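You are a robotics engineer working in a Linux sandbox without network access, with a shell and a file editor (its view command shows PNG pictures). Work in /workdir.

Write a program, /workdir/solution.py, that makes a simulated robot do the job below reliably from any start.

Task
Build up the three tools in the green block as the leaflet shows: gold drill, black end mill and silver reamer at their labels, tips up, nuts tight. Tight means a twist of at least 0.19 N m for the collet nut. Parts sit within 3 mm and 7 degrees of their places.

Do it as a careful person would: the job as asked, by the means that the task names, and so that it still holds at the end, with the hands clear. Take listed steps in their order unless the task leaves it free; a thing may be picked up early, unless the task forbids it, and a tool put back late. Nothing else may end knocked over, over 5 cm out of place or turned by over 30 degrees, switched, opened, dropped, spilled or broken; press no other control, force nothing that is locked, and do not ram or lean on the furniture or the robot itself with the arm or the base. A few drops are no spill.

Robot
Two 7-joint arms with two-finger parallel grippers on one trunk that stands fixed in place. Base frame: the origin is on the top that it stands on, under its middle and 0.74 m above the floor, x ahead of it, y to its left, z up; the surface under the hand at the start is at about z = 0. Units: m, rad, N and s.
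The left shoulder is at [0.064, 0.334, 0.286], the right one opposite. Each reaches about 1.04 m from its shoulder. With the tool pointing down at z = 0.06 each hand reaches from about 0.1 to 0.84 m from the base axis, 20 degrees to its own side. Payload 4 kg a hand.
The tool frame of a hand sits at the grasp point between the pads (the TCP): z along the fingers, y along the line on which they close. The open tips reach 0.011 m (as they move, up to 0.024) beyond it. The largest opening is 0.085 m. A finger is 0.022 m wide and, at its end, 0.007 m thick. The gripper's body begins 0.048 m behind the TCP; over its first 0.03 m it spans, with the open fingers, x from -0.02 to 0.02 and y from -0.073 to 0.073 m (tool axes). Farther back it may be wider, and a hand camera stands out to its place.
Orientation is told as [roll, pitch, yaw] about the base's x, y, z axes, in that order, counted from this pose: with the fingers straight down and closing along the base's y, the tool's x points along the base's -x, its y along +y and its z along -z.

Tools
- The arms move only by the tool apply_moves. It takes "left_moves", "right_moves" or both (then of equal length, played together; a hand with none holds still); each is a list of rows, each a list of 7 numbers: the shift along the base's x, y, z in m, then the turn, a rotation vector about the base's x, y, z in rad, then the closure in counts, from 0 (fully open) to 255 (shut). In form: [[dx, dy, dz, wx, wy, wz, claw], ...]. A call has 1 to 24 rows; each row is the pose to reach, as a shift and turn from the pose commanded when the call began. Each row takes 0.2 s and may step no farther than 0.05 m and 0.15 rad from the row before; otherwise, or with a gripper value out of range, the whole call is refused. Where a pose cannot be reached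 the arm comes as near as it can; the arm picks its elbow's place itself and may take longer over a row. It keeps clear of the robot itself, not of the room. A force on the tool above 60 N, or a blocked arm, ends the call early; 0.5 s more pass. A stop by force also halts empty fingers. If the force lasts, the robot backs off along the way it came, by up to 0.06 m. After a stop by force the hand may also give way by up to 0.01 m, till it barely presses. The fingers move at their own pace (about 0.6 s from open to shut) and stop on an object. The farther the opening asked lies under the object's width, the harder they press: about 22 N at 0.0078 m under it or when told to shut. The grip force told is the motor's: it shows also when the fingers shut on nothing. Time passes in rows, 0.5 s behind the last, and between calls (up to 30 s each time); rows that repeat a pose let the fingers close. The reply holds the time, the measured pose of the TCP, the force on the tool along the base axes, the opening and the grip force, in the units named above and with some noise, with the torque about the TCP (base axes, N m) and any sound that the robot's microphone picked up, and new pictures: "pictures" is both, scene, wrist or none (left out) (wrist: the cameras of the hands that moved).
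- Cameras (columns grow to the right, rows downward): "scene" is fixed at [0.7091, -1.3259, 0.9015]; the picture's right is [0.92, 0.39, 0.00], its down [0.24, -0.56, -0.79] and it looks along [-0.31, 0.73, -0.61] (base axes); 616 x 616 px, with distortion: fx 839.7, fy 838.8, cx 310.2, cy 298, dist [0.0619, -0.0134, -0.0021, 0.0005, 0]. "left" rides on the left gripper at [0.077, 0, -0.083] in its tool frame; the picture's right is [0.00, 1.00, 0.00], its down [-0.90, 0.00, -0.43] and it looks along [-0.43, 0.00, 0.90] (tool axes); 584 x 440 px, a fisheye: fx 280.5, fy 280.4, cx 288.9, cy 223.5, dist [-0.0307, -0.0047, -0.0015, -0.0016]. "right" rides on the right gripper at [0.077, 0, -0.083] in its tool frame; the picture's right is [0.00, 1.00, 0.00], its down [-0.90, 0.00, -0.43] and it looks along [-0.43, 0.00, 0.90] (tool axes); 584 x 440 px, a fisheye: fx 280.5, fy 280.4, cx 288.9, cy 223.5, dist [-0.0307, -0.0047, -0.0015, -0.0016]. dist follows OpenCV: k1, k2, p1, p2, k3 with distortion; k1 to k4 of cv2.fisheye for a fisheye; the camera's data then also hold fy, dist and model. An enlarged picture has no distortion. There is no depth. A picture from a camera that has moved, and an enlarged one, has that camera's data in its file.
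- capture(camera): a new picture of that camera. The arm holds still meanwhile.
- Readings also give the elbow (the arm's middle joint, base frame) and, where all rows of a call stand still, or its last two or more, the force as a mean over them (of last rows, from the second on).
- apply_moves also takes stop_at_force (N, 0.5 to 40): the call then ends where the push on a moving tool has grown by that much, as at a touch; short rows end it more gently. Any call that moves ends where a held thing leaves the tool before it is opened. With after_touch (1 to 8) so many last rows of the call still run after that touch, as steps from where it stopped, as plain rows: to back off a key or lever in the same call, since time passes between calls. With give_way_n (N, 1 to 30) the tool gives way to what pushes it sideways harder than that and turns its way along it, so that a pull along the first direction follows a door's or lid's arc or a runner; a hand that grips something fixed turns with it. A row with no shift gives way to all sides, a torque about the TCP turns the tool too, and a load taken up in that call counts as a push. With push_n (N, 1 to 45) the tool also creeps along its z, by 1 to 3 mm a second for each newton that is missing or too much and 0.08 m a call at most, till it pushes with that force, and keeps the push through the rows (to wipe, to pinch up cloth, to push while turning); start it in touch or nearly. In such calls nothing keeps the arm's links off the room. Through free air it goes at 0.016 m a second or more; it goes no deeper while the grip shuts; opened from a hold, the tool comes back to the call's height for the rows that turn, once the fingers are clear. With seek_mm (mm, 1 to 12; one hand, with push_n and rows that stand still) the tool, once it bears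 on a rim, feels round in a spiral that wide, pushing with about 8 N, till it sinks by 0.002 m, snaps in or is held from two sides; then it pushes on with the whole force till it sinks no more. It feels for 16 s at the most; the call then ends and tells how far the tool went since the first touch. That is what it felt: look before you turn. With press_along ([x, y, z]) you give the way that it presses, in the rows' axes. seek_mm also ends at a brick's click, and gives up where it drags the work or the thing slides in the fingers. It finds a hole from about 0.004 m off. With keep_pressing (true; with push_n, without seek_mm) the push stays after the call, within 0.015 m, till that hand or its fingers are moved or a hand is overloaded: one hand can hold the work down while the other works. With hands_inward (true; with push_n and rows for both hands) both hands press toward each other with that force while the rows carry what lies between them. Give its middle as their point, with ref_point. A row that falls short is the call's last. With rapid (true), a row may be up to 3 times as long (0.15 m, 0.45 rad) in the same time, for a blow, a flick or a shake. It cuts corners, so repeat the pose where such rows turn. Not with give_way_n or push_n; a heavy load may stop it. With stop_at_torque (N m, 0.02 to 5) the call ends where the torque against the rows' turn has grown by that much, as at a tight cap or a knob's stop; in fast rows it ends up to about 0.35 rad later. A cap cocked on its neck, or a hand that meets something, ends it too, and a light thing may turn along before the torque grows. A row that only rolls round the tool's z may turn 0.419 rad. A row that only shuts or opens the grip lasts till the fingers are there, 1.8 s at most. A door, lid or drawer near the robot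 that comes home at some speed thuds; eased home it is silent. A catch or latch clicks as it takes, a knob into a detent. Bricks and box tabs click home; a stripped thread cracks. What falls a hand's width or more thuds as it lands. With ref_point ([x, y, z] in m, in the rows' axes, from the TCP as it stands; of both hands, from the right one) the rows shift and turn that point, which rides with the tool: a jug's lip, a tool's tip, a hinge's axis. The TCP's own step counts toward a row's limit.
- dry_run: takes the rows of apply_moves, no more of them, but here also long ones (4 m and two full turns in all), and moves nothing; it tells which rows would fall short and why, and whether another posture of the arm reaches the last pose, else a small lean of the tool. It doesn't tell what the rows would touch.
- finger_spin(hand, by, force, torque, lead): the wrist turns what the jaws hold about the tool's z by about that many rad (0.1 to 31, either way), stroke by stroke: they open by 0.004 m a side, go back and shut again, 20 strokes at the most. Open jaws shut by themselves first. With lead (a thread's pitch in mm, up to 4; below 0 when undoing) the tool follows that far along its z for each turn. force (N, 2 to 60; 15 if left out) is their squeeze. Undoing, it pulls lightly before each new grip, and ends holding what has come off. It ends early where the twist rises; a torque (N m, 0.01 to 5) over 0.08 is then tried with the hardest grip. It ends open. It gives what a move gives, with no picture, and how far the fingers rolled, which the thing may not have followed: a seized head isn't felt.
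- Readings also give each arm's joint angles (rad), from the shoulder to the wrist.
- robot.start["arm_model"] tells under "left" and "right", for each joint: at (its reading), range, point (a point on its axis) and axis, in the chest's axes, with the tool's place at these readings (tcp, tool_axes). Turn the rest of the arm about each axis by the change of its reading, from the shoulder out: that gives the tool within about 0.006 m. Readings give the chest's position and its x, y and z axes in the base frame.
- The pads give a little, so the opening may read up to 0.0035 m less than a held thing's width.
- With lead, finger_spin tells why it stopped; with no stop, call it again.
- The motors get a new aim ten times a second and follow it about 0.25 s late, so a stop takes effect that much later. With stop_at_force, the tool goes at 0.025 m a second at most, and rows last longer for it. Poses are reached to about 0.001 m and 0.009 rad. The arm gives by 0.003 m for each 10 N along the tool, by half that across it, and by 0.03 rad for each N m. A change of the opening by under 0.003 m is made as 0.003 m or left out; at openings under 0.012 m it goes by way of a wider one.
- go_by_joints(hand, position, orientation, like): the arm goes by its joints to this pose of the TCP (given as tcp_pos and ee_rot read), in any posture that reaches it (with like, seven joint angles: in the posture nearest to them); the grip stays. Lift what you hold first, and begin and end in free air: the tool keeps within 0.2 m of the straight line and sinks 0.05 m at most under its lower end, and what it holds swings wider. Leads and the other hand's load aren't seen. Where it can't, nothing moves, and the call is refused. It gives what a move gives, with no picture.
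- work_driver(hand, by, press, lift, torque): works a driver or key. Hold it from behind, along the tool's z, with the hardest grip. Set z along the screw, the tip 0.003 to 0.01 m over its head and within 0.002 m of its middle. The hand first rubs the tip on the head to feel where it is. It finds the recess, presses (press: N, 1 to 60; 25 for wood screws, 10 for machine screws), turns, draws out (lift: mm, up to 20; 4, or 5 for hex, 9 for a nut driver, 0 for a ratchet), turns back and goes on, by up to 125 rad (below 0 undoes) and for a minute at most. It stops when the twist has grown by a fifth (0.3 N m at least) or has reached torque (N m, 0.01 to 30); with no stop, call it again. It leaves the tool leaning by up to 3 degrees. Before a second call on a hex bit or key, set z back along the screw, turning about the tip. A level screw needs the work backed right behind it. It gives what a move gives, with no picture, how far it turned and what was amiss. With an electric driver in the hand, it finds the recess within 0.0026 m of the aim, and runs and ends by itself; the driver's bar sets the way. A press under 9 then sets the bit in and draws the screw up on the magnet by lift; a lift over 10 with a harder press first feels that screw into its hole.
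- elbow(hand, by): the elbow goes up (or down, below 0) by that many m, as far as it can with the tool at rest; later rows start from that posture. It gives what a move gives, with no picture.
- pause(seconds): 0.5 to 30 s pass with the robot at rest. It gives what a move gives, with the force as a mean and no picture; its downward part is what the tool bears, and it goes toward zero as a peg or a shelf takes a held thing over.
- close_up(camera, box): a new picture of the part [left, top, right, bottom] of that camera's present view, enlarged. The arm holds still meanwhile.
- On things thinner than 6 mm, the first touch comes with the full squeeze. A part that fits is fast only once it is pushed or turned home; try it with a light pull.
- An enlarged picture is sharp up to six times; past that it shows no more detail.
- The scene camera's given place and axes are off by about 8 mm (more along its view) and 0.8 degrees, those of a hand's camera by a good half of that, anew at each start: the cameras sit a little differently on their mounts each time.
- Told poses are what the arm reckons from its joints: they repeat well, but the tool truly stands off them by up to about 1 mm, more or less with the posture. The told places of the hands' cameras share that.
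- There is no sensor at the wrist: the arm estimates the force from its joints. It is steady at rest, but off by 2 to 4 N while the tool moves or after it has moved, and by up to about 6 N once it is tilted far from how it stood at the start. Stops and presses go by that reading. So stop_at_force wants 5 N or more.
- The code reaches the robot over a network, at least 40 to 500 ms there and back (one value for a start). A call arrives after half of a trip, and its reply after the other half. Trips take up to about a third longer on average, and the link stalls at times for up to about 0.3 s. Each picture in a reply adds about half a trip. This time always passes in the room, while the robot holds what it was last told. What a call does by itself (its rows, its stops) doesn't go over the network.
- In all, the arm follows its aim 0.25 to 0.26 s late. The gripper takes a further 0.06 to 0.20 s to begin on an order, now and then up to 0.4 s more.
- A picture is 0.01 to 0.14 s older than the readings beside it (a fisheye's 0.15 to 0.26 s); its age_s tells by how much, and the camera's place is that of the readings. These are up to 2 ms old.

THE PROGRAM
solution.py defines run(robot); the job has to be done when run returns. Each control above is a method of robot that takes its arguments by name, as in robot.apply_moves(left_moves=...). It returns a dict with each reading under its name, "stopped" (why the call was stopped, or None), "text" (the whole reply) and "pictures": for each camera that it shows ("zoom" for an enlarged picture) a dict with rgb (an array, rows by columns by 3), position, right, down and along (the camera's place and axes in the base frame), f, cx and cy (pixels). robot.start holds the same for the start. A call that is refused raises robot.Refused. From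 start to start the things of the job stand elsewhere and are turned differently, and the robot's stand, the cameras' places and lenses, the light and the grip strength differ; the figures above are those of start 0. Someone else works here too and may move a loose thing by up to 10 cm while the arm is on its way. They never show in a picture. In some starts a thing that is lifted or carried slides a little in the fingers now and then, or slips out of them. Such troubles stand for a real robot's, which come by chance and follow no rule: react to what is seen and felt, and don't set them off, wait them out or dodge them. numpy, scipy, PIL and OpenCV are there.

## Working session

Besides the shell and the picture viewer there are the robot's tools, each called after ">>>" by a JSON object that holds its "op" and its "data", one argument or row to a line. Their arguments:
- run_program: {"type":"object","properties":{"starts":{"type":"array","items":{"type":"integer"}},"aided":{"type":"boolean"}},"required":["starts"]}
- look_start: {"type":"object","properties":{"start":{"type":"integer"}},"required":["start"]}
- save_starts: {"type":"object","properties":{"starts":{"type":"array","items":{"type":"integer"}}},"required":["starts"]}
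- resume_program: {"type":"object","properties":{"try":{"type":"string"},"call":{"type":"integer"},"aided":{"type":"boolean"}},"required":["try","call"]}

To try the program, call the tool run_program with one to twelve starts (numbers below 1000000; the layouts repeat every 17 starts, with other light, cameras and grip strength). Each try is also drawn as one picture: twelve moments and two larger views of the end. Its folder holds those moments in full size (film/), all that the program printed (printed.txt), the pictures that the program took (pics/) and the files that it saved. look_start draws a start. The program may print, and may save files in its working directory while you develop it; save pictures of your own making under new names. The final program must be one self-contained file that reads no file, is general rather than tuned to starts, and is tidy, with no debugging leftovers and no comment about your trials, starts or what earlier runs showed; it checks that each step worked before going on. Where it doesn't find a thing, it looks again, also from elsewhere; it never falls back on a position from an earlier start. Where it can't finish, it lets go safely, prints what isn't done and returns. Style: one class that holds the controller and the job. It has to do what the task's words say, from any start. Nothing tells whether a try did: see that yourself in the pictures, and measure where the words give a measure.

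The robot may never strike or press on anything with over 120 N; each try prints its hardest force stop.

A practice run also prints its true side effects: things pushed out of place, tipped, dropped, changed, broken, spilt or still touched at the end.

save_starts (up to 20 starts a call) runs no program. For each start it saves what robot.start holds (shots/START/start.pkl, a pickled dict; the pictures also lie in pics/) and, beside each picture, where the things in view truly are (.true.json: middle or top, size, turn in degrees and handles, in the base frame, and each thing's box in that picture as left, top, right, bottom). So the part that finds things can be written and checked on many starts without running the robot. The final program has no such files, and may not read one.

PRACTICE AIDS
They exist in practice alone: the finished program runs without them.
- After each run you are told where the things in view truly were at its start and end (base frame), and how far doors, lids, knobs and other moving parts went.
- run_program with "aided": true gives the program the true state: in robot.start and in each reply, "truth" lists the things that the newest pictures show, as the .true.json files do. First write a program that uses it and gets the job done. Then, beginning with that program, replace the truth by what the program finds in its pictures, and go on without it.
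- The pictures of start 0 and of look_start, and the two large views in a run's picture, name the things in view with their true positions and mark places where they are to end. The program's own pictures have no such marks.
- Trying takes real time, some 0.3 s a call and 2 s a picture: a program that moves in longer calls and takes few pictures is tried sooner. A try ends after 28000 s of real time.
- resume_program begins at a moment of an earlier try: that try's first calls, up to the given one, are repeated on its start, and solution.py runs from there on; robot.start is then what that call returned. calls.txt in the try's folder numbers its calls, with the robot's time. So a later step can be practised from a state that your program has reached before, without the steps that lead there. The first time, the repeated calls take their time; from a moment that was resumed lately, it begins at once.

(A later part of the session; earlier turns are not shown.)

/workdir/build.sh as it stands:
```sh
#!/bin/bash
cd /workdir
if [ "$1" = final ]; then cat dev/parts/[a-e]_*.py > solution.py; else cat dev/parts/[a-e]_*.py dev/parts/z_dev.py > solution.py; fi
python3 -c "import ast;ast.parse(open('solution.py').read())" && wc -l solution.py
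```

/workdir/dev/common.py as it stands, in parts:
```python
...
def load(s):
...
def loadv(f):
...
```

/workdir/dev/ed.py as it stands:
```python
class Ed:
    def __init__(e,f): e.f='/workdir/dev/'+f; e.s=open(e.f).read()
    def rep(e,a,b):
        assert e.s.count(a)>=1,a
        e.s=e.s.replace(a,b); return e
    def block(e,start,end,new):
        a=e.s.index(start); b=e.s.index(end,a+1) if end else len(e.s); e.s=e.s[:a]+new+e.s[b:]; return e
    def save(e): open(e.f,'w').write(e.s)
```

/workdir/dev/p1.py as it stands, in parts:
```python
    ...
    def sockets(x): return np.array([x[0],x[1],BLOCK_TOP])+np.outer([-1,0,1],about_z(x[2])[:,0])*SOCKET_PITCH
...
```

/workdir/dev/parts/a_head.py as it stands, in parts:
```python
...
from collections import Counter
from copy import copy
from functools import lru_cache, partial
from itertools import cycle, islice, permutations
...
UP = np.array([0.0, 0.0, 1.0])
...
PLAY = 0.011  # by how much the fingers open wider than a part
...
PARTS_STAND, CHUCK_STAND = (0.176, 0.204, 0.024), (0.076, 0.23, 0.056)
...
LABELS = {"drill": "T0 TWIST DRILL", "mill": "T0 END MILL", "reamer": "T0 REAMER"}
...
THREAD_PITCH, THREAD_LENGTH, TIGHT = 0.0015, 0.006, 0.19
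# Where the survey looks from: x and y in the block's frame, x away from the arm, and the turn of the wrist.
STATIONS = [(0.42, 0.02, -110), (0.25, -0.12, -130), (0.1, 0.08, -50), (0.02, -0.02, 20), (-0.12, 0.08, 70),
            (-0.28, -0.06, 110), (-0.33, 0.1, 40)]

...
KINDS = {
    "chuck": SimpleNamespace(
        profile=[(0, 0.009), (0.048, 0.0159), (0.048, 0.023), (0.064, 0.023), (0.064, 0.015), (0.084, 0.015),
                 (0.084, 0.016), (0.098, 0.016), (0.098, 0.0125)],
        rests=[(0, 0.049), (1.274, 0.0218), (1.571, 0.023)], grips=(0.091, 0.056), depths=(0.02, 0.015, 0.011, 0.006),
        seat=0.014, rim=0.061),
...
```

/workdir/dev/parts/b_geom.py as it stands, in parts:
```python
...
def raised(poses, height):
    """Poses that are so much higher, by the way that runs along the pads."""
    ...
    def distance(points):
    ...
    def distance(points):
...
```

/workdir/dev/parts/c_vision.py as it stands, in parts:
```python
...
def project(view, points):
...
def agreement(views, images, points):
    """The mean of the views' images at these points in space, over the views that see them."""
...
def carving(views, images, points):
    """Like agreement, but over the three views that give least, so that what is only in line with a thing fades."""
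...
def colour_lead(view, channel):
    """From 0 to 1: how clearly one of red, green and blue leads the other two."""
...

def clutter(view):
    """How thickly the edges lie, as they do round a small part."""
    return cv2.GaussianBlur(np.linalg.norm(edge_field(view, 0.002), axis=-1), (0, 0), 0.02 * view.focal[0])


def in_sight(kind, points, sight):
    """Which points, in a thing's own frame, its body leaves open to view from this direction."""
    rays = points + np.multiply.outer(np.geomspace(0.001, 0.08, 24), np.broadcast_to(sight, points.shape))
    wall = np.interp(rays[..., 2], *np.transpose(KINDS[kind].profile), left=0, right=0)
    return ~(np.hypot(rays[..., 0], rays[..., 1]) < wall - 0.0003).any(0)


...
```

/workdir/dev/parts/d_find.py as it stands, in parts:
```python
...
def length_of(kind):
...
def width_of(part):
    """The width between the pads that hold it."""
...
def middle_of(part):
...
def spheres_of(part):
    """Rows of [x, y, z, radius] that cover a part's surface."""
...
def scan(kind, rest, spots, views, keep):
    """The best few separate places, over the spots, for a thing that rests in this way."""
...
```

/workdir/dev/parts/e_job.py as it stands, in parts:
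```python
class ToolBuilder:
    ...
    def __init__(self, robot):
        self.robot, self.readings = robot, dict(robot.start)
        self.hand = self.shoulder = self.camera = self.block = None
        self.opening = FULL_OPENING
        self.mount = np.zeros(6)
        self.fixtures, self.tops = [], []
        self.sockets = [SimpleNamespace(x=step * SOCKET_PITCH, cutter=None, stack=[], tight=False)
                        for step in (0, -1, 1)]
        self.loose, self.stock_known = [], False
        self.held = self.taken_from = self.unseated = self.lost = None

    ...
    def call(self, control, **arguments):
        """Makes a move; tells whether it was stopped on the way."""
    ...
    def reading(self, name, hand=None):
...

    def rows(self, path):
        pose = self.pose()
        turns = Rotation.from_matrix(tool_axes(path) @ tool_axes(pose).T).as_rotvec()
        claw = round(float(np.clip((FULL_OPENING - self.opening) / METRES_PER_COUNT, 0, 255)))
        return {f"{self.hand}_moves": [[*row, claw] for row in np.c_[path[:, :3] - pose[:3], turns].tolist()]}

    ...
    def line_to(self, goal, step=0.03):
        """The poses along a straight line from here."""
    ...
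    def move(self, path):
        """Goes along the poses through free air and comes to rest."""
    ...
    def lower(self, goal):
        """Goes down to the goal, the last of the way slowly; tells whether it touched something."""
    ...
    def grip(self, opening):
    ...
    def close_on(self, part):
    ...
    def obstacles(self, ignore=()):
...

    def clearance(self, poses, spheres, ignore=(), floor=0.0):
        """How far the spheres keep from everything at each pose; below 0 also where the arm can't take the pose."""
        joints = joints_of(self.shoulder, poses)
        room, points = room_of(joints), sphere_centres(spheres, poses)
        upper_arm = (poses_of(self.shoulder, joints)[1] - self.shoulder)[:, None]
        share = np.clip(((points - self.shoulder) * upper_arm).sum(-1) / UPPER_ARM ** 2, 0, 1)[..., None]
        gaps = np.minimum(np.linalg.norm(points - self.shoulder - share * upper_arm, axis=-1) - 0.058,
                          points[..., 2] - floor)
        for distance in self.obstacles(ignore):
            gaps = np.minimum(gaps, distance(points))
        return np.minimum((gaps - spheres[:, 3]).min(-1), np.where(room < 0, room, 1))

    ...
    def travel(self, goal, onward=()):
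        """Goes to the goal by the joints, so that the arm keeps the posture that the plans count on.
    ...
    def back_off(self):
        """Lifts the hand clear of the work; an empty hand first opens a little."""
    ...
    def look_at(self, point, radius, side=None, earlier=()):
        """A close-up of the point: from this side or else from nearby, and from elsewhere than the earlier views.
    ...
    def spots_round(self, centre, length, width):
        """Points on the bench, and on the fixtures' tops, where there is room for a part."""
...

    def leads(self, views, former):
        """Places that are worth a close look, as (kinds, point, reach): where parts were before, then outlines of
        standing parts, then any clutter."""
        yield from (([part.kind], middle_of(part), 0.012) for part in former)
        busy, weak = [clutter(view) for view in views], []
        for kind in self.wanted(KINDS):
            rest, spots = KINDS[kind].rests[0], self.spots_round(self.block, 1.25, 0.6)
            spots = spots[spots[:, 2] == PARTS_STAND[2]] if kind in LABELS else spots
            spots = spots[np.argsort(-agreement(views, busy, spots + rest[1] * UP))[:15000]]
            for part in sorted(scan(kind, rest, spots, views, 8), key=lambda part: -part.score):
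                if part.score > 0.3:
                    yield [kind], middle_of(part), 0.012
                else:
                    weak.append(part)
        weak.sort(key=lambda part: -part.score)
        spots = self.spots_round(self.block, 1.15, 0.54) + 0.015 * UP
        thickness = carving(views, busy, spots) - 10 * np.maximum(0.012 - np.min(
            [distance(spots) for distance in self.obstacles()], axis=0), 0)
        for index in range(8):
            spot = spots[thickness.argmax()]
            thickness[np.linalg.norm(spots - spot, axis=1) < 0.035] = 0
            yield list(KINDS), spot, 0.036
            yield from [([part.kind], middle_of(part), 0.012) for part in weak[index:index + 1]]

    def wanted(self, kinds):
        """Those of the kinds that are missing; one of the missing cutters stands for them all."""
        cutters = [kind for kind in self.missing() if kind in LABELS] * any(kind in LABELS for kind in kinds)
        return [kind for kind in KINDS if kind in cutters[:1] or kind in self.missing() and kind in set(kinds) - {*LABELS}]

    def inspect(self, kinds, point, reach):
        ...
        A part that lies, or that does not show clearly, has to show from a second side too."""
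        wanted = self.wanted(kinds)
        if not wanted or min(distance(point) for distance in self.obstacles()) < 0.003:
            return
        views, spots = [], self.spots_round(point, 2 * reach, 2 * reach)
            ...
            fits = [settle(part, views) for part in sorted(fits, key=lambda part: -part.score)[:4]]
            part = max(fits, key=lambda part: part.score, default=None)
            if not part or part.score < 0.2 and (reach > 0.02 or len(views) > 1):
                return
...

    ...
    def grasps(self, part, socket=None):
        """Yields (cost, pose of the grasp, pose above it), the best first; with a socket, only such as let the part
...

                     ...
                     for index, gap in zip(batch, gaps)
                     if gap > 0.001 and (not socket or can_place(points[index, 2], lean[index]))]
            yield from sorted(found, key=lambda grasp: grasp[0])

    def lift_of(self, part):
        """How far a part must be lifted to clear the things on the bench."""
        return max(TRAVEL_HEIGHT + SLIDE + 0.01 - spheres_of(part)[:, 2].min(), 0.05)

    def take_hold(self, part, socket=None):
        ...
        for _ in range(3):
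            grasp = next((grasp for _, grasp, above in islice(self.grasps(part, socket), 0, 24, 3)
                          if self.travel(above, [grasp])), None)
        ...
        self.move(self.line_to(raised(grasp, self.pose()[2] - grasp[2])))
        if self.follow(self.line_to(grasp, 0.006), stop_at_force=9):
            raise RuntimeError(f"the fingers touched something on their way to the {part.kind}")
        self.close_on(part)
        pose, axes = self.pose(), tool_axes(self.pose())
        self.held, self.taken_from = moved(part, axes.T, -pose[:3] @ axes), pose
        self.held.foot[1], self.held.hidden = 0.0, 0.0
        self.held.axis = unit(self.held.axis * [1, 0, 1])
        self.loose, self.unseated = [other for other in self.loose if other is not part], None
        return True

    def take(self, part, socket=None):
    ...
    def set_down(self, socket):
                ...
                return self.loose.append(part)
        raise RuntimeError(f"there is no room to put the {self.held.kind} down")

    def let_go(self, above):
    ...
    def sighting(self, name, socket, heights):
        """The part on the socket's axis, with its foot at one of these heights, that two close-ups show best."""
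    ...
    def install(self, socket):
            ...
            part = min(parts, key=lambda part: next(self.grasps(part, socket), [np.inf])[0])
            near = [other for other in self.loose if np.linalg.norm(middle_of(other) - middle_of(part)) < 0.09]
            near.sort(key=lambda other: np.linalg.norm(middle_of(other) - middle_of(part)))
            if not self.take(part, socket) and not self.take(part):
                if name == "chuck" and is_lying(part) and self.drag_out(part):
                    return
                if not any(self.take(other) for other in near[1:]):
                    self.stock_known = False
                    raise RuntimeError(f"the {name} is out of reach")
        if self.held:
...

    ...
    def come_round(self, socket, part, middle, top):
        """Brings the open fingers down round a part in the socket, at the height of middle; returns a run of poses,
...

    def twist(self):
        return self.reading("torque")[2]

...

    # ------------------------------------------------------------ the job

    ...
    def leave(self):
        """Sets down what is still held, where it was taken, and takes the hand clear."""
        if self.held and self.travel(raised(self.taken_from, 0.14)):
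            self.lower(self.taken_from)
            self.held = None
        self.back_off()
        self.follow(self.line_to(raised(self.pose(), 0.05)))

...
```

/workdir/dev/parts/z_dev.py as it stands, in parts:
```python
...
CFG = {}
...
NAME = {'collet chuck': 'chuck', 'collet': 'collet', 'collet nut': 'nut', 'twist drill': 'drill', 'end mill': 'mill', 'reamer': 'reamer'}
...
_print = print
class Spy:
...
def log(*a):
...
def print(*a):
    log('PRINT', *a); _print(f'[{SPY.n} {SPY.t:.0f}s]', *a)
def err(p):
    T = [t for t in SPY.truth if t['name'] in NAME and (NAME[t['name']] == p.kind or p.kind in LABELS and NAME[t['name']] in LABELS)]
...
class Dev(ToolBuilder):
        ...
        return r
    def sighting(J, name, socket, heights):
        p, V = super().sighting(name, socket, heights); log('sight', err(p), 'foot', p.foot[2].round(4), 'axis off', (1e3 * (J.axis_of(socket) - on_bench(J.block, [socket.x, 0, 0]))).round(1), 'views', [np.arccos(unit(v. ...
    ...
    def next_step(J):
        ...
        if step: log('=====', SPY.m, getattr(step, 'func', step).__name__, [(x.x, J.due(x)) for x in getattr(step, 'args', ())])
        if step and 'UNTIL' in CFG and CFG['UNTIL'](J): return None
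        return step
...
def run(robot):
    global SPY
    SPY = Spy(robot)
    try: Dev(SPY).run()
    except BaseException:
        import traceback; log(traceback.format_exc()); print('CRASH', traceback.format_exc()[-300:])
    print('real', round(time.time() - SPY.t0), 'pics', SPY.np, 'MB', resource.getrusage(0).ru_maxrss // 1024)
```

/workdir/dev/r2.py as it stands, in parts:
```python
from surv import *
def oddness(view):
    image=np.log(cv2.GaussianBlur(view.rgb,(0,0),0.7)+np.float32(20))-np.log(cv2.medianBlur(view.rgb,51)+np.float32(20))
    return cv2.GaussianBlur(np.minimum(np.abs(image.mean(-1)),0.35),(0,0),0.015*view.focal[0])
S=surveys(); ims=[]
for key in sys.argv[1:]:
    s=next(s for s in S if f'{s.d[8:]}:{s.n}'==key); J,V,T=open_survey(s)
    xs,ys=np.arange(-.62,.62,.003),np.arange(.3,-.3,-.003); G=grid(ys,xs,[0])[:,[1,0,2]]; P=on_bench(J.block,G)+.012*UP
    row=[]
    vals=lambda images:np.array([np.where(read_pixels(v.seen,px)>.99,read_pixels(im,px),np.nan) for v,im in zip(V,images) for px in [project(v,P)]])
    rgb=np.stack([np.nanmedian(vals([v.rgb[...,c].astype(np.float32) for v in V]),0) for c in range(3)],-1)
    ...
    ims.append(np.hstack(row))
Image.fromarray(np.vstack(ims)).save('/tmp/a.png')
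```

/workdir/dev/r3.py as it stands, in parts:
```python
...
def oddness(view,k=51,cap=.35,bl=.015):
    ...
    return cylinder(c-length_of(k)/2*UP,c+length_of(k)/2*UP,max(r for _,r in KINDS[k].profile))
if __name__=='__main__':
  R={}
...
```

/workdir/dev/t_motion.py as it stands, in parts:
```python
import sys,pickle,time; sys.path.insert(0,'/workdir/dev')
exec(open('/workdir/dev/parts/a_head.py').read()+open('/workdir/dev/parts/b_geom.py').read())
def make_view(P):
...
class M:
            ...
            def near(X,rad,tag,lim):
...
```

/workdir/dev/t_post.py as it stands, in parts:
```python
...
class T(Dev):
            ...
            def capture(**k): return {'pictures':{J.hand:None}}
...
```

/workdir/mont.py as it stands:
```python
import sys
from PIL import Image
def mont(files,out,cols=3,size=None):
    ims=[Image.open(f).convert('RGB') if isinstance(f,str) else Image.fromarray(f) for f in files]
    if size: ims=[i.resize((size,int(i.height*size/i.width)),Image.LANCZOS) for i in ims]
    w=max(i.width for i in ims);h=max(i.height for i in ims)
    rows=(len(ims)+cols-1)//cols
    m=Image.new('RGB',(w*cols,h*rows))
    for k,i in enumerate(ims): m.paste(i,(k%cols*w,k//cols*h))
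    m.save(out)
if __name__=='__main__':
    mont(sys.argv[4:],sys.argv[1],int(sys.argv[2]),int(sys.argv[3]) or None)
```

```bash
cd /workdir/dev && cat > e1.py <<'E'
from ed import Ed
e=Ed('parts/e_job.py')
e.rep('''    def rows(self, path):
        pose = self.pose()
        turns''','''    def rows(self, path, start=None):
        pose = self.pose() if start is None else start
        turns''')
e.block('    def twist(self):','    # ------------------------------------------------------------ the job','''    def swing(self, poses):
        """Turns through the poses. They count from the first one, so that a load does not draw the hand aside."""
        if self.call("apply_moves", **self.rows(poses[1:], poses[0]), rapid=True):
            raise RuntimeError("the hand was stopped in its turn")

    def twist_along(self, poses):
        """Turns through the poses one by one; returns the mean reading of the twist."""
        readings = []
        for first in range(len(poses) - 1):
            self.swing(poses[first:first + 2])
            readings.append(self.reading("torque")[2])
        return np.mean(readings)

    def tighten(self, socket):
        """Screws the nut down stroke by stroke until the pads slip on it, then checks its twist and its height."""
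        (cutter, nut), home = socket.stack[2:], KINDS["nut"].seat - THREAD_LENGTH
        stroke = self.come_round(socket, nut, home + 0.012, cutter.foot[2] + length_of(cutter.kind))
        stroke = raised(stroke, np.linspace(0, -0.001, len(stroke)))[::3]
        turns = max(nut.foot[2] - home, 0) / THREAD_PITCH + 0.5
        for _ in np.arange(0, turns * 2 * np.pi, stroke[0, 5] - stroke[-1, 5]):
            self.close_on(nut)
            self.swing(stroke)
            self.grip(width_of(nut) + PLAY)
            self.swing(stroke[::-1])
        steps = np.linspace(stroke[0], stroke[2], 9)
        idle = self.twist_along(steps)
        self.swing(stroke[2::-1])
        self.close_on(nut)
        twist = self.twist_along(steps) - idle
        self.grip(width_of(nut) + PLAY)
        self.move(self.line_to(raised(self.pose(), 0.06), 0.015))
        seen, _ = self.sighting("nut", socket, home + np.arange(-0.003, 0.011, 0.003))
        if seen.foot[2] > KINDS["nut"].seat - THREAD_PITCH:
            self.unseated = socket.stack.pop()
            raise RuntimeError("the nut has not caught its thread")
        nut.foot[2] = seen.foot[2]
        if twist < TIGHT or nut.foot[2] > home + THREAD_PITCH:
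            raise RuntimeError("the nut is not tight yet")
        socket.tight = True

''')
e.rep('0.01 - spheres_of(part)[:, 2].min(), 0.05)','0.01 - spheres_of(part)[:, 2].min(), 0.085)')
e.block('    def leads(self','    def wanted(self','''    def leads(self, views, former):
        """Places that are worth a close look, as (kinds, point, reach): where parts were before, then clear outlines
        of standing parts, then by turns whatever stands out from the bench and the faint outlines."""
        yield from (([part.kind], middle_of(part), 0.012) for part in former)
        odd, faint = [oddness(view) for view in views], []
        for kind in self.wanted(KINDS):
            rest, spots = KINDS[kind].rests[0], self.spots_round(self.block, 1.25, 0.6)
            spots = spots[spots[:, 2] == PARTS_STAND[2]] if kind in LABELS else spots
            spots = spots[np.argsort(-agreement(views, odd, spots + rest[1] * UP))[:15000]]
            for part in sorted(scan(kind, rest, spots, views, 8), key=lambda part: -part.score):
                if part.score > (0.2 if kind == "chuck" else 0.3):
                    yield [kind], middle_of(part), 0.012
                else:
                    faint.append(part)
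        faint.sort(key=lambda part: -part.score)
        spots = self.spots_round(self.block, 1.25, 0.6) + 0.012 * UP
        merits = carving(views, odd, spots)
        merits *= np.clip(np.min([distance(spots) for distance in self.obstacles()], axis=0) / 0.025, 0.3, 1)
        for index in range(12):
            spot = spots[merits.argmax()]
            merits[np.linalg.norm(spots - spot, axis=1) < 0.035] = 0
            yield list(KINDS), spot, 0.036
            yield from [([part.kind], middle_of(part), 0.012) for part in faint[index:index + 1]]

''')
e.rep('''            part = max(fits, key=lambda part: part.score, default=None)
            if not part or''','''            part = max((part for part in fits if self.is_free(middle_of(part))), key=lambda part: part.score, default=None)
            if not part or''')
e.rep('''        if not wanted or min(distance(point) for distance in self.obstacles()) < 0.003:
''','''        if not wanted or not self.is_free(point):
''')
e.rep('''    def clearance(self, poses''','''    def is_free(self, point):
        return min(point[2], *(distance(point) for distance in self.obstacles())) > 0.003

    def clearance(self, poses''')
e.rep("self.loose, self.stock_known = [], False\n","self.loose, self.stock_known, self.touches = [], False, 0\n")
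e.rep("if gap > 0.001 and (not socket or","if gap > 0.001 + 0.002 * self.touches and (not socket or")
e.rep("islice(self.grasps(part, socket), 0, 24, 3)","islice(self.grasps(part, socket), self.touches, 24, 3)")
e.rep('''stop_at_force=9):
            raise RuntimeError(f"the fingers touched something on their way to the {part.kind}")
        self.close_on(part)
''','''stop_at_force=9):
            self.touches, self.stock_known = self.touches + 1, False
            raise RuntimeError(f"the fingers touched something on their way to the {part.kind}")
        self.close_on(part)
''')
e.rep("        self.loose, self.unseated = [other for other in self.loose if other is not part], None\n","        self.loose, self.unseated, self.touches = [other for other in self.loose if other is not part], None, 0\n")
e.rep('''        raise RuntimeError(f"there is no room to put the {self.held.kind} down")
''','''        self.put_back()

    def put_back(self):
        """Puts the held part down where it was taken."""
        above, self.stock_known = raised(self.taken_from, 0.14), False
        if not self.travel(above):
            raise RuntimeError(f"there is no room to put the {self.held.kind} down")
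        self.lower(self.taken_from)
        self.let_go(above)
''')
e.rep('''            near = [other for other in self.loose if np.linalg.norm(middle_of(other) - middle_of(part)) < 0.09]
            near.sort(key=lambda other: np.linalg.norm(middle_of(other) - middle_of(part)))
''','''            near = sorted(self.loose, key=lambda other: np.linalg.norm(middle_of(other) - middle_of(part)))
''')
e.rep('''                if not any(self.take(other) for other in near[1:]):
                    self.stock_known = False
''','''                if not any(self.take(other) for other in near if other is not part and not other.hidden
                           and np.linalg.norm(middle_of(other) - middle_of(part)) < 0.09):
                    self.loose = [other for other in self.loose if other is not part]
                    self.stock_known, self.touches = False, 0
''')
e.rep('''        if self.held and self.travel(raised(self.taken_from, 0.14)):
            self.lower(self.taken_from)
            self.held = None
        self.back_off()
''','''        with suppress(RuntimeError, self.robot.Refused):
            if self.held:
                self.put_back()
        self.back_off()
''')
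e.save()
e=Ed('parts/a_head.py')
e.rep("from copy import copy\n","from contextlib import suppress\nfrom copy import copy\n")
e.rep('''STATIONS = [(0.42, 0.02, -110), (0.25, -0.12, -130), (0.1, 0.08, -50), (0.02, -0.02, 20), (-0.12, 0.08, 70),
            (-0.28, -0.06, 110), (-0.33, 0.1, 40)]''','''STATIONS = [(0.4, 0.08, -40), (0.44, 0.0, -110), (0.25, -0.12, -130), (0.1, 0.08, -50), (0.02, -0.02, 20),
            (-0.12, 0.08, 70), (-0.28, -0.06, 110), (-0.33, 0.1, 40)]''')
e.save()
e=Ed('parts/c_vision.py')
e.block('def clutter(view):','def in_sight','''def oddness(view):
    """How much grey patches stand out from what is round them, as small parts do."""
    sharp, usual = cv2.GaussianBlur(view.rgb, (0, 0), 0.7), cv2.medianBlur(view.rgb, 31)
    contrast = np.abs((np.log(sharp + np.float32(20)) - np.log(usual + np.float32(20))).mean(-1))
    grey = 1 - np.maximum(colour_lead(view, 1), colour_lead(view, 2))
    return cv2.GaussianBlur(np.minimum(contrast, 0.35) * grey, (0, 0), 0.015 * view.focal[0])


''')
e.save()
E
python3 e1.py; grep -n "inspect\|PRINT" ../runs/023_start1/log.txt | tail -12 | cut -c1-170; ls ../runs/023_start1 | grep -E "^o_03|^v_03" | tr '\n' ' '
```

```text
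177:[177 330s 457r] PRINT Once more: the mill does not go in.
186:[187 344s 483r] PRINT Once more: the mill does not go in.
193:[194 370s 534r] PRINT Once more: the mill does not go in.
202:[204 398s 591r] PRINT Once more: the mill does not go in.
209:[211 423s 642r] PRINT Once more: the mill does not go in.
216:[218 449s 693r] PRINT Once more: the mill does not go in.
292:[287 570s 880r] PRINT Once more: the fingers touched something on their way to the nut.
299:[293 575s 888r] PRINT Once more: the nut is no longer where it was.
315:[315 635s 970r] inspect ['nut'] [ 0.4509 -0.6031  0.035 ] -> nut mid [ 0.4506 -0.6014  0.035 ] tilt 0.0 score 0.48 ERR [0.6 0.6 0. ] true tilt 0 [('nut', 0.48), ('nut
317:[317 637s 973r] inspect ['nut'] [ 0.4892 -0.5695  0.035 ] -> nut mid [ 0.4913 -0.5726  0.035 ] tilt 0.0 score 0.45 ERR [1.3 1.4 0. ] true tilt 0 [('nut', 0.45), ('nut
358:[353 707s 1092r] PRINT The three tools are built and their nuts are tight.
361:[355 710s 1094r] PRINT real 1094 pics 88 MB 241
o_0315_insp.jpg o_0317_insp.jpg o_0322_hover.jpg o_0330_held.jpg o_0335_sight.jpg o_0340_hover.jpg o_0347_held.jpg o_0353_sight.jpg v_0300.pkl v_0302.pkl v_0304.pkl v_0306.pkl v_0308.pkl v_0310.pkl v_0315.pkl v_0317.pkl v_0321.pkl v_0330.pkl v_0335.pkl v_0339.pkl v_0347.pkl v_0353.pkl 
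```

```bash
cd /workdir/dev && cat > e2.py <<'E'
from ed import Ed
e=Ed('parts/z_dev.py')
e.rep("""    log('PRINT', *a); _print(f'[{SPY.n} {SPY.t:.0f}s]', *a)""","""    log('PRINT', *a)
    if not str(a[0]).startswith(('Once', 'Not done')): _print(f'[{SPY.n} {SPY.t:.0f}s]', *a)""")
e.rep("""        if step and 'UNTIL' in CFG""","""        if 'EXP' in CFG and J.stock_known: return CFG['EXP'](J, globals())
        if step and 'UNTIL' in CFG""")
e.rep("""    SPY = Spy(robot)
""","""    SPY = Spy(robot)
    for f, more in CFG.get('STATES', {}).items():
        R = pickle.load(open(f, 'rb'))['readings']
        if abs(R['time'] - robot.start.get('time', -99)) < 25 and all(np.abs(np.subtract(R[k], robot.start.get(k, R[k]))).max() < .02 for k in ('left_joint angles', 'right_joint angles')): CFG.update(more, STATE=f)
""")
e.rep("""    def sighting(J""","""    def twist_along(J, poses):
        r = super().twist_along(poses); log('twist', r.round(3)); return r
    def sighting(J""")
e.save()
E
python3 e2.py; cat > cfg.py <<'E'
KEEP=1
LIMIT=900
def EXP(J,G):
    np=G['np']; log=G['log']; SPY=G['SPY']; NAME=G['NAME']
    for part in [p for p in J.loose if p.kind in G['LABELS']]+[p for p in J.loose if p.kind=='nut']:
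        try:
            if not J.take(part,J.sockets[0]): continue
            if SPY.n%2: J.travel(J.pose()+np.r_[G['on_bench'](J.block,[0.1,-.1,0])[:2]-J.pose()[:2],0,0,0,0]*.6)
            k=part.kind; J.held=None; J.grip(0.05); J.robot.pause(seconds=3)
            J.robot.capture(camera='scene')
            T=[t for t in SPY.truth if NAME.get(t['name'])==k]
            T=[t for t in T if all(np.linalg.norm(np.array(t['centre'])-G['middle_of'](p))>.008 for p in J.loose)]
            log('DROPPED',k,T)
            if T and k!='nut':
                V=[]
                for _ in range(3):
                    v=J.look_at(np.array(T[0]['centre']),.07,earlier=V)
                    if v: V.append(v); log('LOOK',k,T[0]['centre'])
        except RuntimeError as e: log('ERR',e); J.back_off()
E
cd .. && ./build.sh
```

```text
1541 solution.py
```

>>> {"op": "run_program", "data": {
  "starts": [0,1,3,6,12,13],
  "aided": true
}}

```text
start 0: the program ran to its end; ended at 269 s after 152 calls; force stops 0; side effects: collet nut was dropped, not set down; collet nut was dropped, not set down; collet nut was dropped, not set down; picture: runs/027_start0/film.png
truly, at the start (base frame, m): collet chuck middle [0.187, 0.009, 0.049], turned -23.0 degrees; collet middle [0.22, -0.332, 0.018], turned 100.0 degrees; twist drill middle [0.469, -0.522, 0.044], turned -34.0 degrees; collet chuck middle [0.318, -0.168, 0.049], turned -52.0 degrees; collet middle [0.626, -0.586, 0.018], turned 29.0 degrees; end mill middle [0.508, -0.462, 0.041], turned -34.0 degrees; collet chuck middle [0.108, -0.218, 0.049], turned -8.0 degrees; collet middle [0.337, -0.529, 0.018], turned -154.0 degrees; reamer middle [0.429, -0.582, 0.046], turned -34.0 degrees; collet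 nut middle [0.477, -0.614, 0.035], turned -34.0 degrees; collet nut middle [0.517, -0.554, 0.035], turned -34.0 degrees; collet nut middle [0.557, -0.494, 0.035], turned -34.0 degrees; leaflet middle [0.547, -0.086, 0.133], turned -35.0 degrees; collet stand middle [0.469, -0.522, 0.012], turned -34.0 degrees
truly, at the end (base frame, m): collet chuck middle [0.187, 0.009, 0.049], turned -23.0 degrees; collet middle [0.22, -0.332, 0.018], turned 100.0 degrees; twist drill middle [0.325, -0.429, 0.005], turned -141.0 degrees; collet chuck middle [0.318, -0.168, 0.049], turned -52.0 degrees; collet middle [0.626, -0.586, 0.018], turned 29.0 degrees; end mill middle [0.304, -0.446, 0.005], turned 37.0 degrees; collet chuck middle [0.108, -0.218, 0.049], turned -8.0 degrees; collet middle [0.337, -0.529, 0.018], turned -154.0 degrees; reamer middle [0.429, -0.582, 0.046], turned -41.0 degrees; collet nut middle [0.301, -0.462, 0.017], turned 159.0 degrees; collet nut middle [0.429, -0.497, 0.035], turned 154.0 degrees; collet nut middle [0.394, -0.403, 0.021], turned -104.0 degrees; collet stand middle [0.469, -0.522, 0.012], turned -34.0 degrees; leaflet middle [0.547, -0.086, 0.133], turned -35.0 degrees
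[149 265s] The three tools are built and their nuts are tight.
[152 269s] real 466 pics 52 MB 209

start 1: the program ran to its end; ended at 260 s after 150 calls; force stops 0; side effects: collet nut on the floor; picture: runs/027_start1/film.png
truly, at the start (base frame, m): collet chuck middle [0.379, -0.169, 0.049], turned -19.0 degrees; collet middle [0.25, -0.426, 0.018], turned 170.0 degrees; twist drill middle [0.434, -0.547, 0.044], turned -74.0 degrees; collet chuck middle [0.238, -0.038, 0.049], turned -105.0 degrees; collet middle [0.221, -0.342, 0.018], turned 58.0 degrees; end mill middle [0.503, -0.527, 0.041], turned -74.0 degrees; collet chuck middle [0.15, -0.195, 0.049], turned 25.0 degrees; collet middle [0.293, -0.154, 0.018], turned 32.0 degrees; reamer middle [0.365, -0.567, 0.046], turned -74.0 degrees; collet nut middle [0.381, -0.622, 0.035], turned -74.0 degrees; collet nut middle [0.45, -0.602, 0.035], turned -74.0 degrees; collet nut middle [0.519, -0.582, 0.035], turned -74.0 degrees; leaflet middle [0.531, -0.078, 0.133], turned -48.0 degrees; collet stand middle [0.434, -0.547, 0.012], turned -74.0 degrees
truly, at the end (base frame, m): collet chuck middle [0.379, -0.169, 0.049], turned -19.0 degrees; collet middle [0.25, -0.426, 0.018], turned 170.0 degrees; twist drill middle [0.421, -0.385, 0.009], turned -137.0 degrees; collet chuck middle [0.238, -0.038, 0.049], turned -105.0 degrees; collet middle [0.221, -0.342, 0.018], turned 58.0 degrees; end mill middle [0.379, -0.457, 0.035], turned -73.0 degrees; collet chuck middle [0.15, -0.195, 0.049], turned 25.0 degrees; collet middle [0.293, -0.154, 0.018], turned 32.0 degrees; reamer middle [0.365, -0.567, 0.046], turned -95.0 degrees; collet nut middle [0.145, 0.422,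 -0.719], turned -44.0 degrees; collet nut middle [0.356, -0.486, 0.035], turned -75.0 degrees; collet nut middle [0.473, -0.556, 0.035], turned -67.0 degrees; collet stand middle [0.434, -0.547, 0.012], turned -74.0 degrees; leaflet middle [0.531, -0.078, 0.133], turned -48.0 degrees
[147 257s] The three tools are built and their nuts are tight.
[150 260s] real 461 pics 52 MB 222

start 3: the program ran to its end; ended at 333 s after 164 calls; force stops 0; side effects: collet nut was dropped, not set down; collet nut was dropped, not set down; collet nut was dropped, not set down; picture: runs/027_start3/film.png
truly, at the start (base frame, m): collet chuck middle [0.235, 0.366, 0.049], turned -27.0 degrees; collet middle [0.197, 0.427, 0.018], turned 80.0 degrees; twist drill middle [0.094, 0.119, 0.044], turned -133.0 degrees; collet chuck middle [0.449, 0.241, 0.049], turned -77.0 degrees; collet middle [0.406, 0.184, 0.018], turned 175.0 degrees; end mill middle [0.147, 0.071, 0.041], turned -133.0 degrees; collet chuck middle [0.247, 0.516, 0.049], turned -34.0 degrees; collet middle [0.181, 0.33, 0.018], turned -148.0 degrees; reamer middle [0.042, 0.168, 0.046], turned -133.0 degrees; collet nut middle [0.002, 0.126, 0.035], turned -133.0 degrees; collet nut middle [0.055, 0.077, 0.035], turned -133.0 degrees; collet nut middle [0.108, 0.028, 0.035], turned -133.0 degrees; leaflet middle [0.494, 0.007, 0.133], turned -140.0 degrees; blue holder stand middle [0.467, 0.495, 0.028], turned -135.0 degrees; collet stand middle [0.094, 0.119, 0.012], turned -133.0 degrees
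truly, at the end (base frame, m): collet chuck middle [0.235, 0.366, 0.049], turned -27.0 degrees; collet middle [0.197, 0.427, 0.018], turned 80.0 degrees; twist drill middle [0.156, 0.24, 0.005], turned 137.0 degrees; collet chuck middle [0.449, 0.241, 0.049], turned -77.0 degrees; collet middle [0.406, 0.184, 0.018], turned 175.0 degrees; end mill middle [0.172, 0.217, 0.013], turned 138.0 degrees; collet chuck middle [0.247, 0.516, 0.049], turned -34.0 degrees; collet middle [0.181, 0.33, 0.018], turned -148.0 degrees; reamer middle [0.042, 0.168, 0.046], turned -134.0 degrees; collet nut middle [0.058, 0.259, 0.022], turned 177.0 degrees; collet nut middle [0.116, 0.191, 0.035], turned -131.0 degrees; collet nut middle [0.18, 0.133, 0.035], turned -132.0 degrees; collet stand middle [0.094, 0.119, 0.012], turned -133.0 degrees; leaflet middle [0.494, 0.007, 0.133], turned -140.0 degrees
[161 329s] The three tools are built and their nuts are tight.
[164 333s] real 522 pics 55 MB 221

start 6: the program ran to its end; ended at 287 s after 156 calls; force stops 0; side effects: collet nut was dropped, not set down; collet nut was dropped, not set down; collet nut was dropped, not set down; picture: runs/027_start6/film.png
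truly, at the start (base frame, m): collet chuck middle [0.156, -0.362, 0.049], turned 4.0 degrees; collet middle [0.233, -0.346, 0.018], turned 28.0 degrees; twist drill middle [0.566, -0.472, 0.044], turned -32.0 degrees; collet chuck middle [0.236, -0.067, 0.049], turned 59.0 degrees; collet middle [0.429, -0.359, 0.018], turned 69.0 degrees; end mill middle [0.605, -0.411, 0.041], turned -32.0 degrees; collet chuck middle [0.112, 0.04, 0.049], turned 134.0 degrees; collet middle [0.418, -0.657, 0.018], turned 155.0 degrees; reamer middle [0.528, -0.532, 0.046], turned -32.0 degrees; collet nut middle [0.577, -0.563, 0.035], turned -32.0 degrees; collet nut middle [0.615, -0.503, 0.035], turned -32.0 degrees; collet nut middle [0.654, -0.442, 0.035], turned -32.0 degrees; leaflet middle [0.451, -0.065, 0.133], turned -49.0 degrees; collet stand middle [0.566, -0.472, 0.012], turned -32.0 degrees
truly, at the end (base frame, m): collet chuck middle [0.156, -0.362, 0.049], turned 4.0 degrees; collet middle [0.233, -0.346, 0.018], turned 28.0 degrees; twist drill middle [0.375, -0.43, 0.005], turned -112.0 degrees; collet chuck middle [0.236, -0.067, 0.049], turned 59.0 degrees; collet middle [0.427, -0.358, 0.018], turned 73.0 degrees; end mill middle [0.605, -0.411, 0.041], turned -44.0 degrees; collet chuck middle [0.112, 0.04, 0.049], turned 134.0 degrees; collet middle [0.418, -0.657, 0.018], turned 155.0 degrees; reamer middle [0.349, -0.435, 0.005], turned 60.0 degrees; collet nut middle [0.406, -0.47, 0.011], turned 152.0 degrees; collet nut middle [0.472, -0.341, 0.011], turned 177.0 degrees; collet nut middle [0.448, -0.428, 0.021], turned -31.0 degrees; collet stand middle [0.566, -0.472, 0.012], turned -32.0 degrees; leaflet middle [0.451, -0.065, 0.133],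 turned -49.0 degrees
[153 283s] The three tools are built and their nuts are tight.
[156 287s] real 474 pics 54 MB 223

start 12: the program ran to its end; ended at 326 s after 158 calls; force stops 0; side effects: collet nut was dropped, not set down; collet nut was dropped, not set down; collet nut was dropped, not set down; picture: runs/027_start12/film.png
truly, at the start (base frame, m): collet chuck middle [0.165, -0.366, 0.049], turned 63.0 degrees; collet middle [0.419, -0.216, 0.018], turned -133.0 degrees; twist drill middle [0.491, -0.502, 0.044], turned -12.0 degrees; collet chuck middle [0.145, -0.275, 0.049], turned 44.0 degrees; collet middle [0.21, -0.434, 0.018], turned -91.0 degrees; end mill middle [0.506, -0.432, 0.041], turned -12.0 degrees; collet chuck middle [0.319, -0.189, 0.049], turned -165.0 degrees; collet middle [0.283, -0.535, 0.018], turned 150.0 degrees; reamer middle [0.476, -0.573, 0.046], turned -12.0 degrees; collet nut middle [0.533, -0.585, 0.035], turned -12.0 degrees; collet nut middle [0.548, -0.515, 0.035], turned -12.0 degrees; collet nut middle [0.563, -0.444, 0.035], turned -12.0 degrees; leaflet middle [0.441, -0.025, 0.133], turned -47.0 degrees; collet stand middle [0.491, -0.502, 0.012], turned -12.0 degrees
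truly, at the end (base frame, m): collet chuck middle [0.165, -0.366, 0.049], turned 63.0 degrees; collet middle [0.419, -0.216, 0.018], turned -133.0 degrees; twist drill middle [0.397, -0.412, 0.005], turned 165.0 degrees; collet chuck middle [0.145, -0.275, 0.049], turned 44.0 degrees; collet middle [0.21, -0.434, 0.018], turned -91.0 degrees; end mill middle [0.229, -0.461, 0.005], turned 8.0 degrees; collet chuck middle [0.319, -0.189, 0.049], turned -165.0 degrees; collet middle [0.28, -0.536, 0.018], turned 149.0 degrees; reamer middle [0.476, -0.573, 0.046], turned -19.0 degrees; collet nut middle [0.325, -0.414, 0.015], turned 74.0 degrees; collet nut middle [0.308, -0.517, 0.021], turned -159.0 degrees; collet nut middle [0.372, -0.414, 0.016], turned 110.0 degrees; collet stand middle [0.491, -0.502, 0.012], turned -12.0 degrees; leaflet middle [0.441, -0.025, 0.133], turned -47.0 degrees
[155 321s] The three tools are built and their nuts are tight.
[158 326s] real 530 pics 56 MB 222

start 13: the program ran to its end; ended at 338 s after 156 calls; force stops 0; side effects: none; picture: runs/027_start13/film.png
truly, at the start (base frame, m): collet chuck middle [0.282, -0.467, 0.049], turned -10.0 degrees; collet middle [0.504, -0.357, 0.018], turned -108.0 degrees; twist drill middle [0.471, -0.515, 0.044], turned -41.0 degrees; collet chuck middle [0.367, -0.216, 0.049], turned -106.0 degrees; collet middle [0.619, -0.553, 0.018], turned -34.0 degrees; end mill middle [0.518, -0.461, 0.041], turned -41.0 degrees; collet chuck middle [0.095, -0.24, 0.049], turned 164.0 degrees; collet middle [0.526, -0.313, 0.018], turned -141.0 degrees; reamer middle [0.424, -0.57, 0.046], turned -41.0 degrees; collet nut middle [0.468, -0.608, 0.035], turned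 -41.0 degrees; collet nut middle [0.515, -0.553, 0.035], turned -41.0 degrees; collet nut middle [0.562, -0.499, 0.035], turned -41.0 degrees; collet stand middle [0.471, -0.515, 0.012], turned -41.0 degrees; leaflet middle [0.577, -0.112, 0.133], turned -54.0 degrees; blue holder stand middle [0.071, -0.099, 0.028], turned -45.0 degrees
truly, at the end (base frame, m): collet chuck middle [0.282, -0.466, 0.049], turned -10.0 degrees; collet middle [0.504, -0.357, 0.018], turned -108.0 degrees; twist drill middle [0.376, -0.407, 0.005], turned 142.0 degrees; collet chuck middle [0.367, -0.216, 0.049], turned -106.0 degrees; collet middle [0.619, -0.553, 0.018], turned -34.0 degrees; end mill middle [0.416, -0.398, 0.005], turned -67.0 degrees; collet chuck middle [0.095, -0.24, 0.049], turned 164.0 degrees; collet middle [0.526, -0.313, 0.018], turned -141.0 degrees; reamer middle [0.424, -0.57, 0.046], turned -8.0 degrees; collet nut middle [0.298, -0.502, 0.011], turned -95.0 degrees; collet nut middle [0.347, -0.439, 0.016], turned -23.0 degrees; collet nut middle [0.385, -0.447, 0.023], turned -120.0 degrees; collet stand middle [0.471, -0.515, 0.012], turned -41.0 degrees; leaflet middle [0.577, -0.112, 0.133], turned -54.0 degrees; blue holder stand middle [0.071, -0.099, 0.028], turned -45.0 degrees
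[153 333s] The three tools are built and their nuts are tight.
[156 338s] real 528 pics 53 MB 220
```

```bash
cd /workdir/dev && cat > cut.py <<'E'
from common import *
import re
def looks():
    out=[]
    for d in sorted(glob.glob('../runs/027_*')):
        cur=None
        for l in open(d+'/log.txt'):
            if 'DROPPED' in l:
                k=l.split('DROPPED')[1].split()[0]; T=eval(l[l.index('[',5):]); cur=SimpleNamespace(d=d[8:],kind=k,t=T and T[0],fs=[]); out.append(cur)
            if 'LOOK' in l: cur.fs.append(f"{d}/v_{int(l[1:].split()[0]):04d}.pkl")
    return [c for c in out if c.fs]
if __name__=='__main__':
    ims=[]
    for c in looks():
        print(c.d,c.kind,c.t['centre'],c.t['tilt'],c.t['yaw'],len(c.fs))
        for f in c.fs[:2]:
            v=loadv(f); u=project(v,np.array(c.t['centre'])); r=0.05/np.linalg.norm(v.eye-c.t['centre'])*v.focal[0]
            im=cv2.resize(cv2.getRectSubPix(v.rgb,(int(2*r),int(2*r)),tuple(map(float,u))),(280,280),interpolation=cv2.INTER_AREA); cv2.putText(im,c.d[4:]+' '+c.kind,(4,16),0,.5,(255,0,0)); ims.append(im)
    ims+=[0*ims[0]]*(-len(ims)%6)
    Image.fromarray(np.vstack([np.hstack(ims[i:i+6]) for i in range(0,len(ims),6)])).save('/tmp/a.png')
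E
python3 cut.py; grep -h "DROPPED nut\|DROPPED.*\[\]" ../runs/027*/log.txt | sed -E "s/.*DROPPED ([a-z]+).*'centre': (\[[^]]*\]).*'tilt': ([0-9.]+).*/\1 \2 \3/" | cut -c1-60 | tr '\n' ';'
```

```text
027_start0 reamer [0.429, -0.582, 0.046] 0 -41.0 3
027_start0 mill [0.381, -0.43, 0.035] 0 -34.0 3
027_start0 drill [0.365, -0.455, 0.038] 0 -33.0 3
027_start1 reamer [0.365, -0.567, 0.046] 0 -95.0 3
027_start1 drill [0.421, -0.385, 0.009] 97 -137.0 3
027_start1 mill [0.379, -0.457, 0.035] 0 -73.0 3
027_start12 reamer [0.476, -0.573, 0.046] 0 -19.0 3
027_start12 drill [0.389, -0.413, 0.005] 90 -22.0 3
027_start12 mill [0.362, -0.435, 0.01] 82 -166.0 3
027_start13 reamer [0.424, -0.57, 0.046] 0 -8.0 3
027_start13 mill [0.419, -0.407, 0.005] 90 110.0 3
027_start13 drill [0.381, -0.409, 0.005] 90 -34.0 3
027_start3 mill [0.172, 0.217, 0.013] 90 138.0 3
027_start3 drill [0.156, 0.24, 0.005] 90 137.0 3
027_start3 reamer [0.042, 0.168, 0.046] 0 -134.0 3
027_start6 mill [0.605, -0.411, 0.041] 0 -44.0 3
027_start6 reamer [0.39, -0.46, 0.04] 0 -27.0 3
027_start6 drill [0.405, -0.432, 0.038] 0 -18.0 3
nut [0.386, -0.435, 0.021] 90;nut [0.394, -0.403, 0.021] 90;nut [0.394, -0.403, 0.021] 90;nut [0.473, -0.556, 0.035] 0;nut [0.473, -0.556, 0.035] 0;nut [0.374, -0.493, 0.021] 90;nut [0.308, -0.517, 0.021] 90;nut [0.372, -0.414, 0.016] 164;nut [0.365, -0.45, 0.016] 15;nut [0.363, -0.449, 0.016] 15;nut [0.385, -0.447, 0.023] 126;nut [0.115, 0.191, 0.035] 0;nut [0.18, 0.133, 0.035] 180;nut [0.18, 0.133, 0.035] 180;nut [0.406, -0.469, 0.011] 180;nut [0.472, -0.341, 0.011] 180;nut [0.448, -0.428, 0.021] 90;
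```

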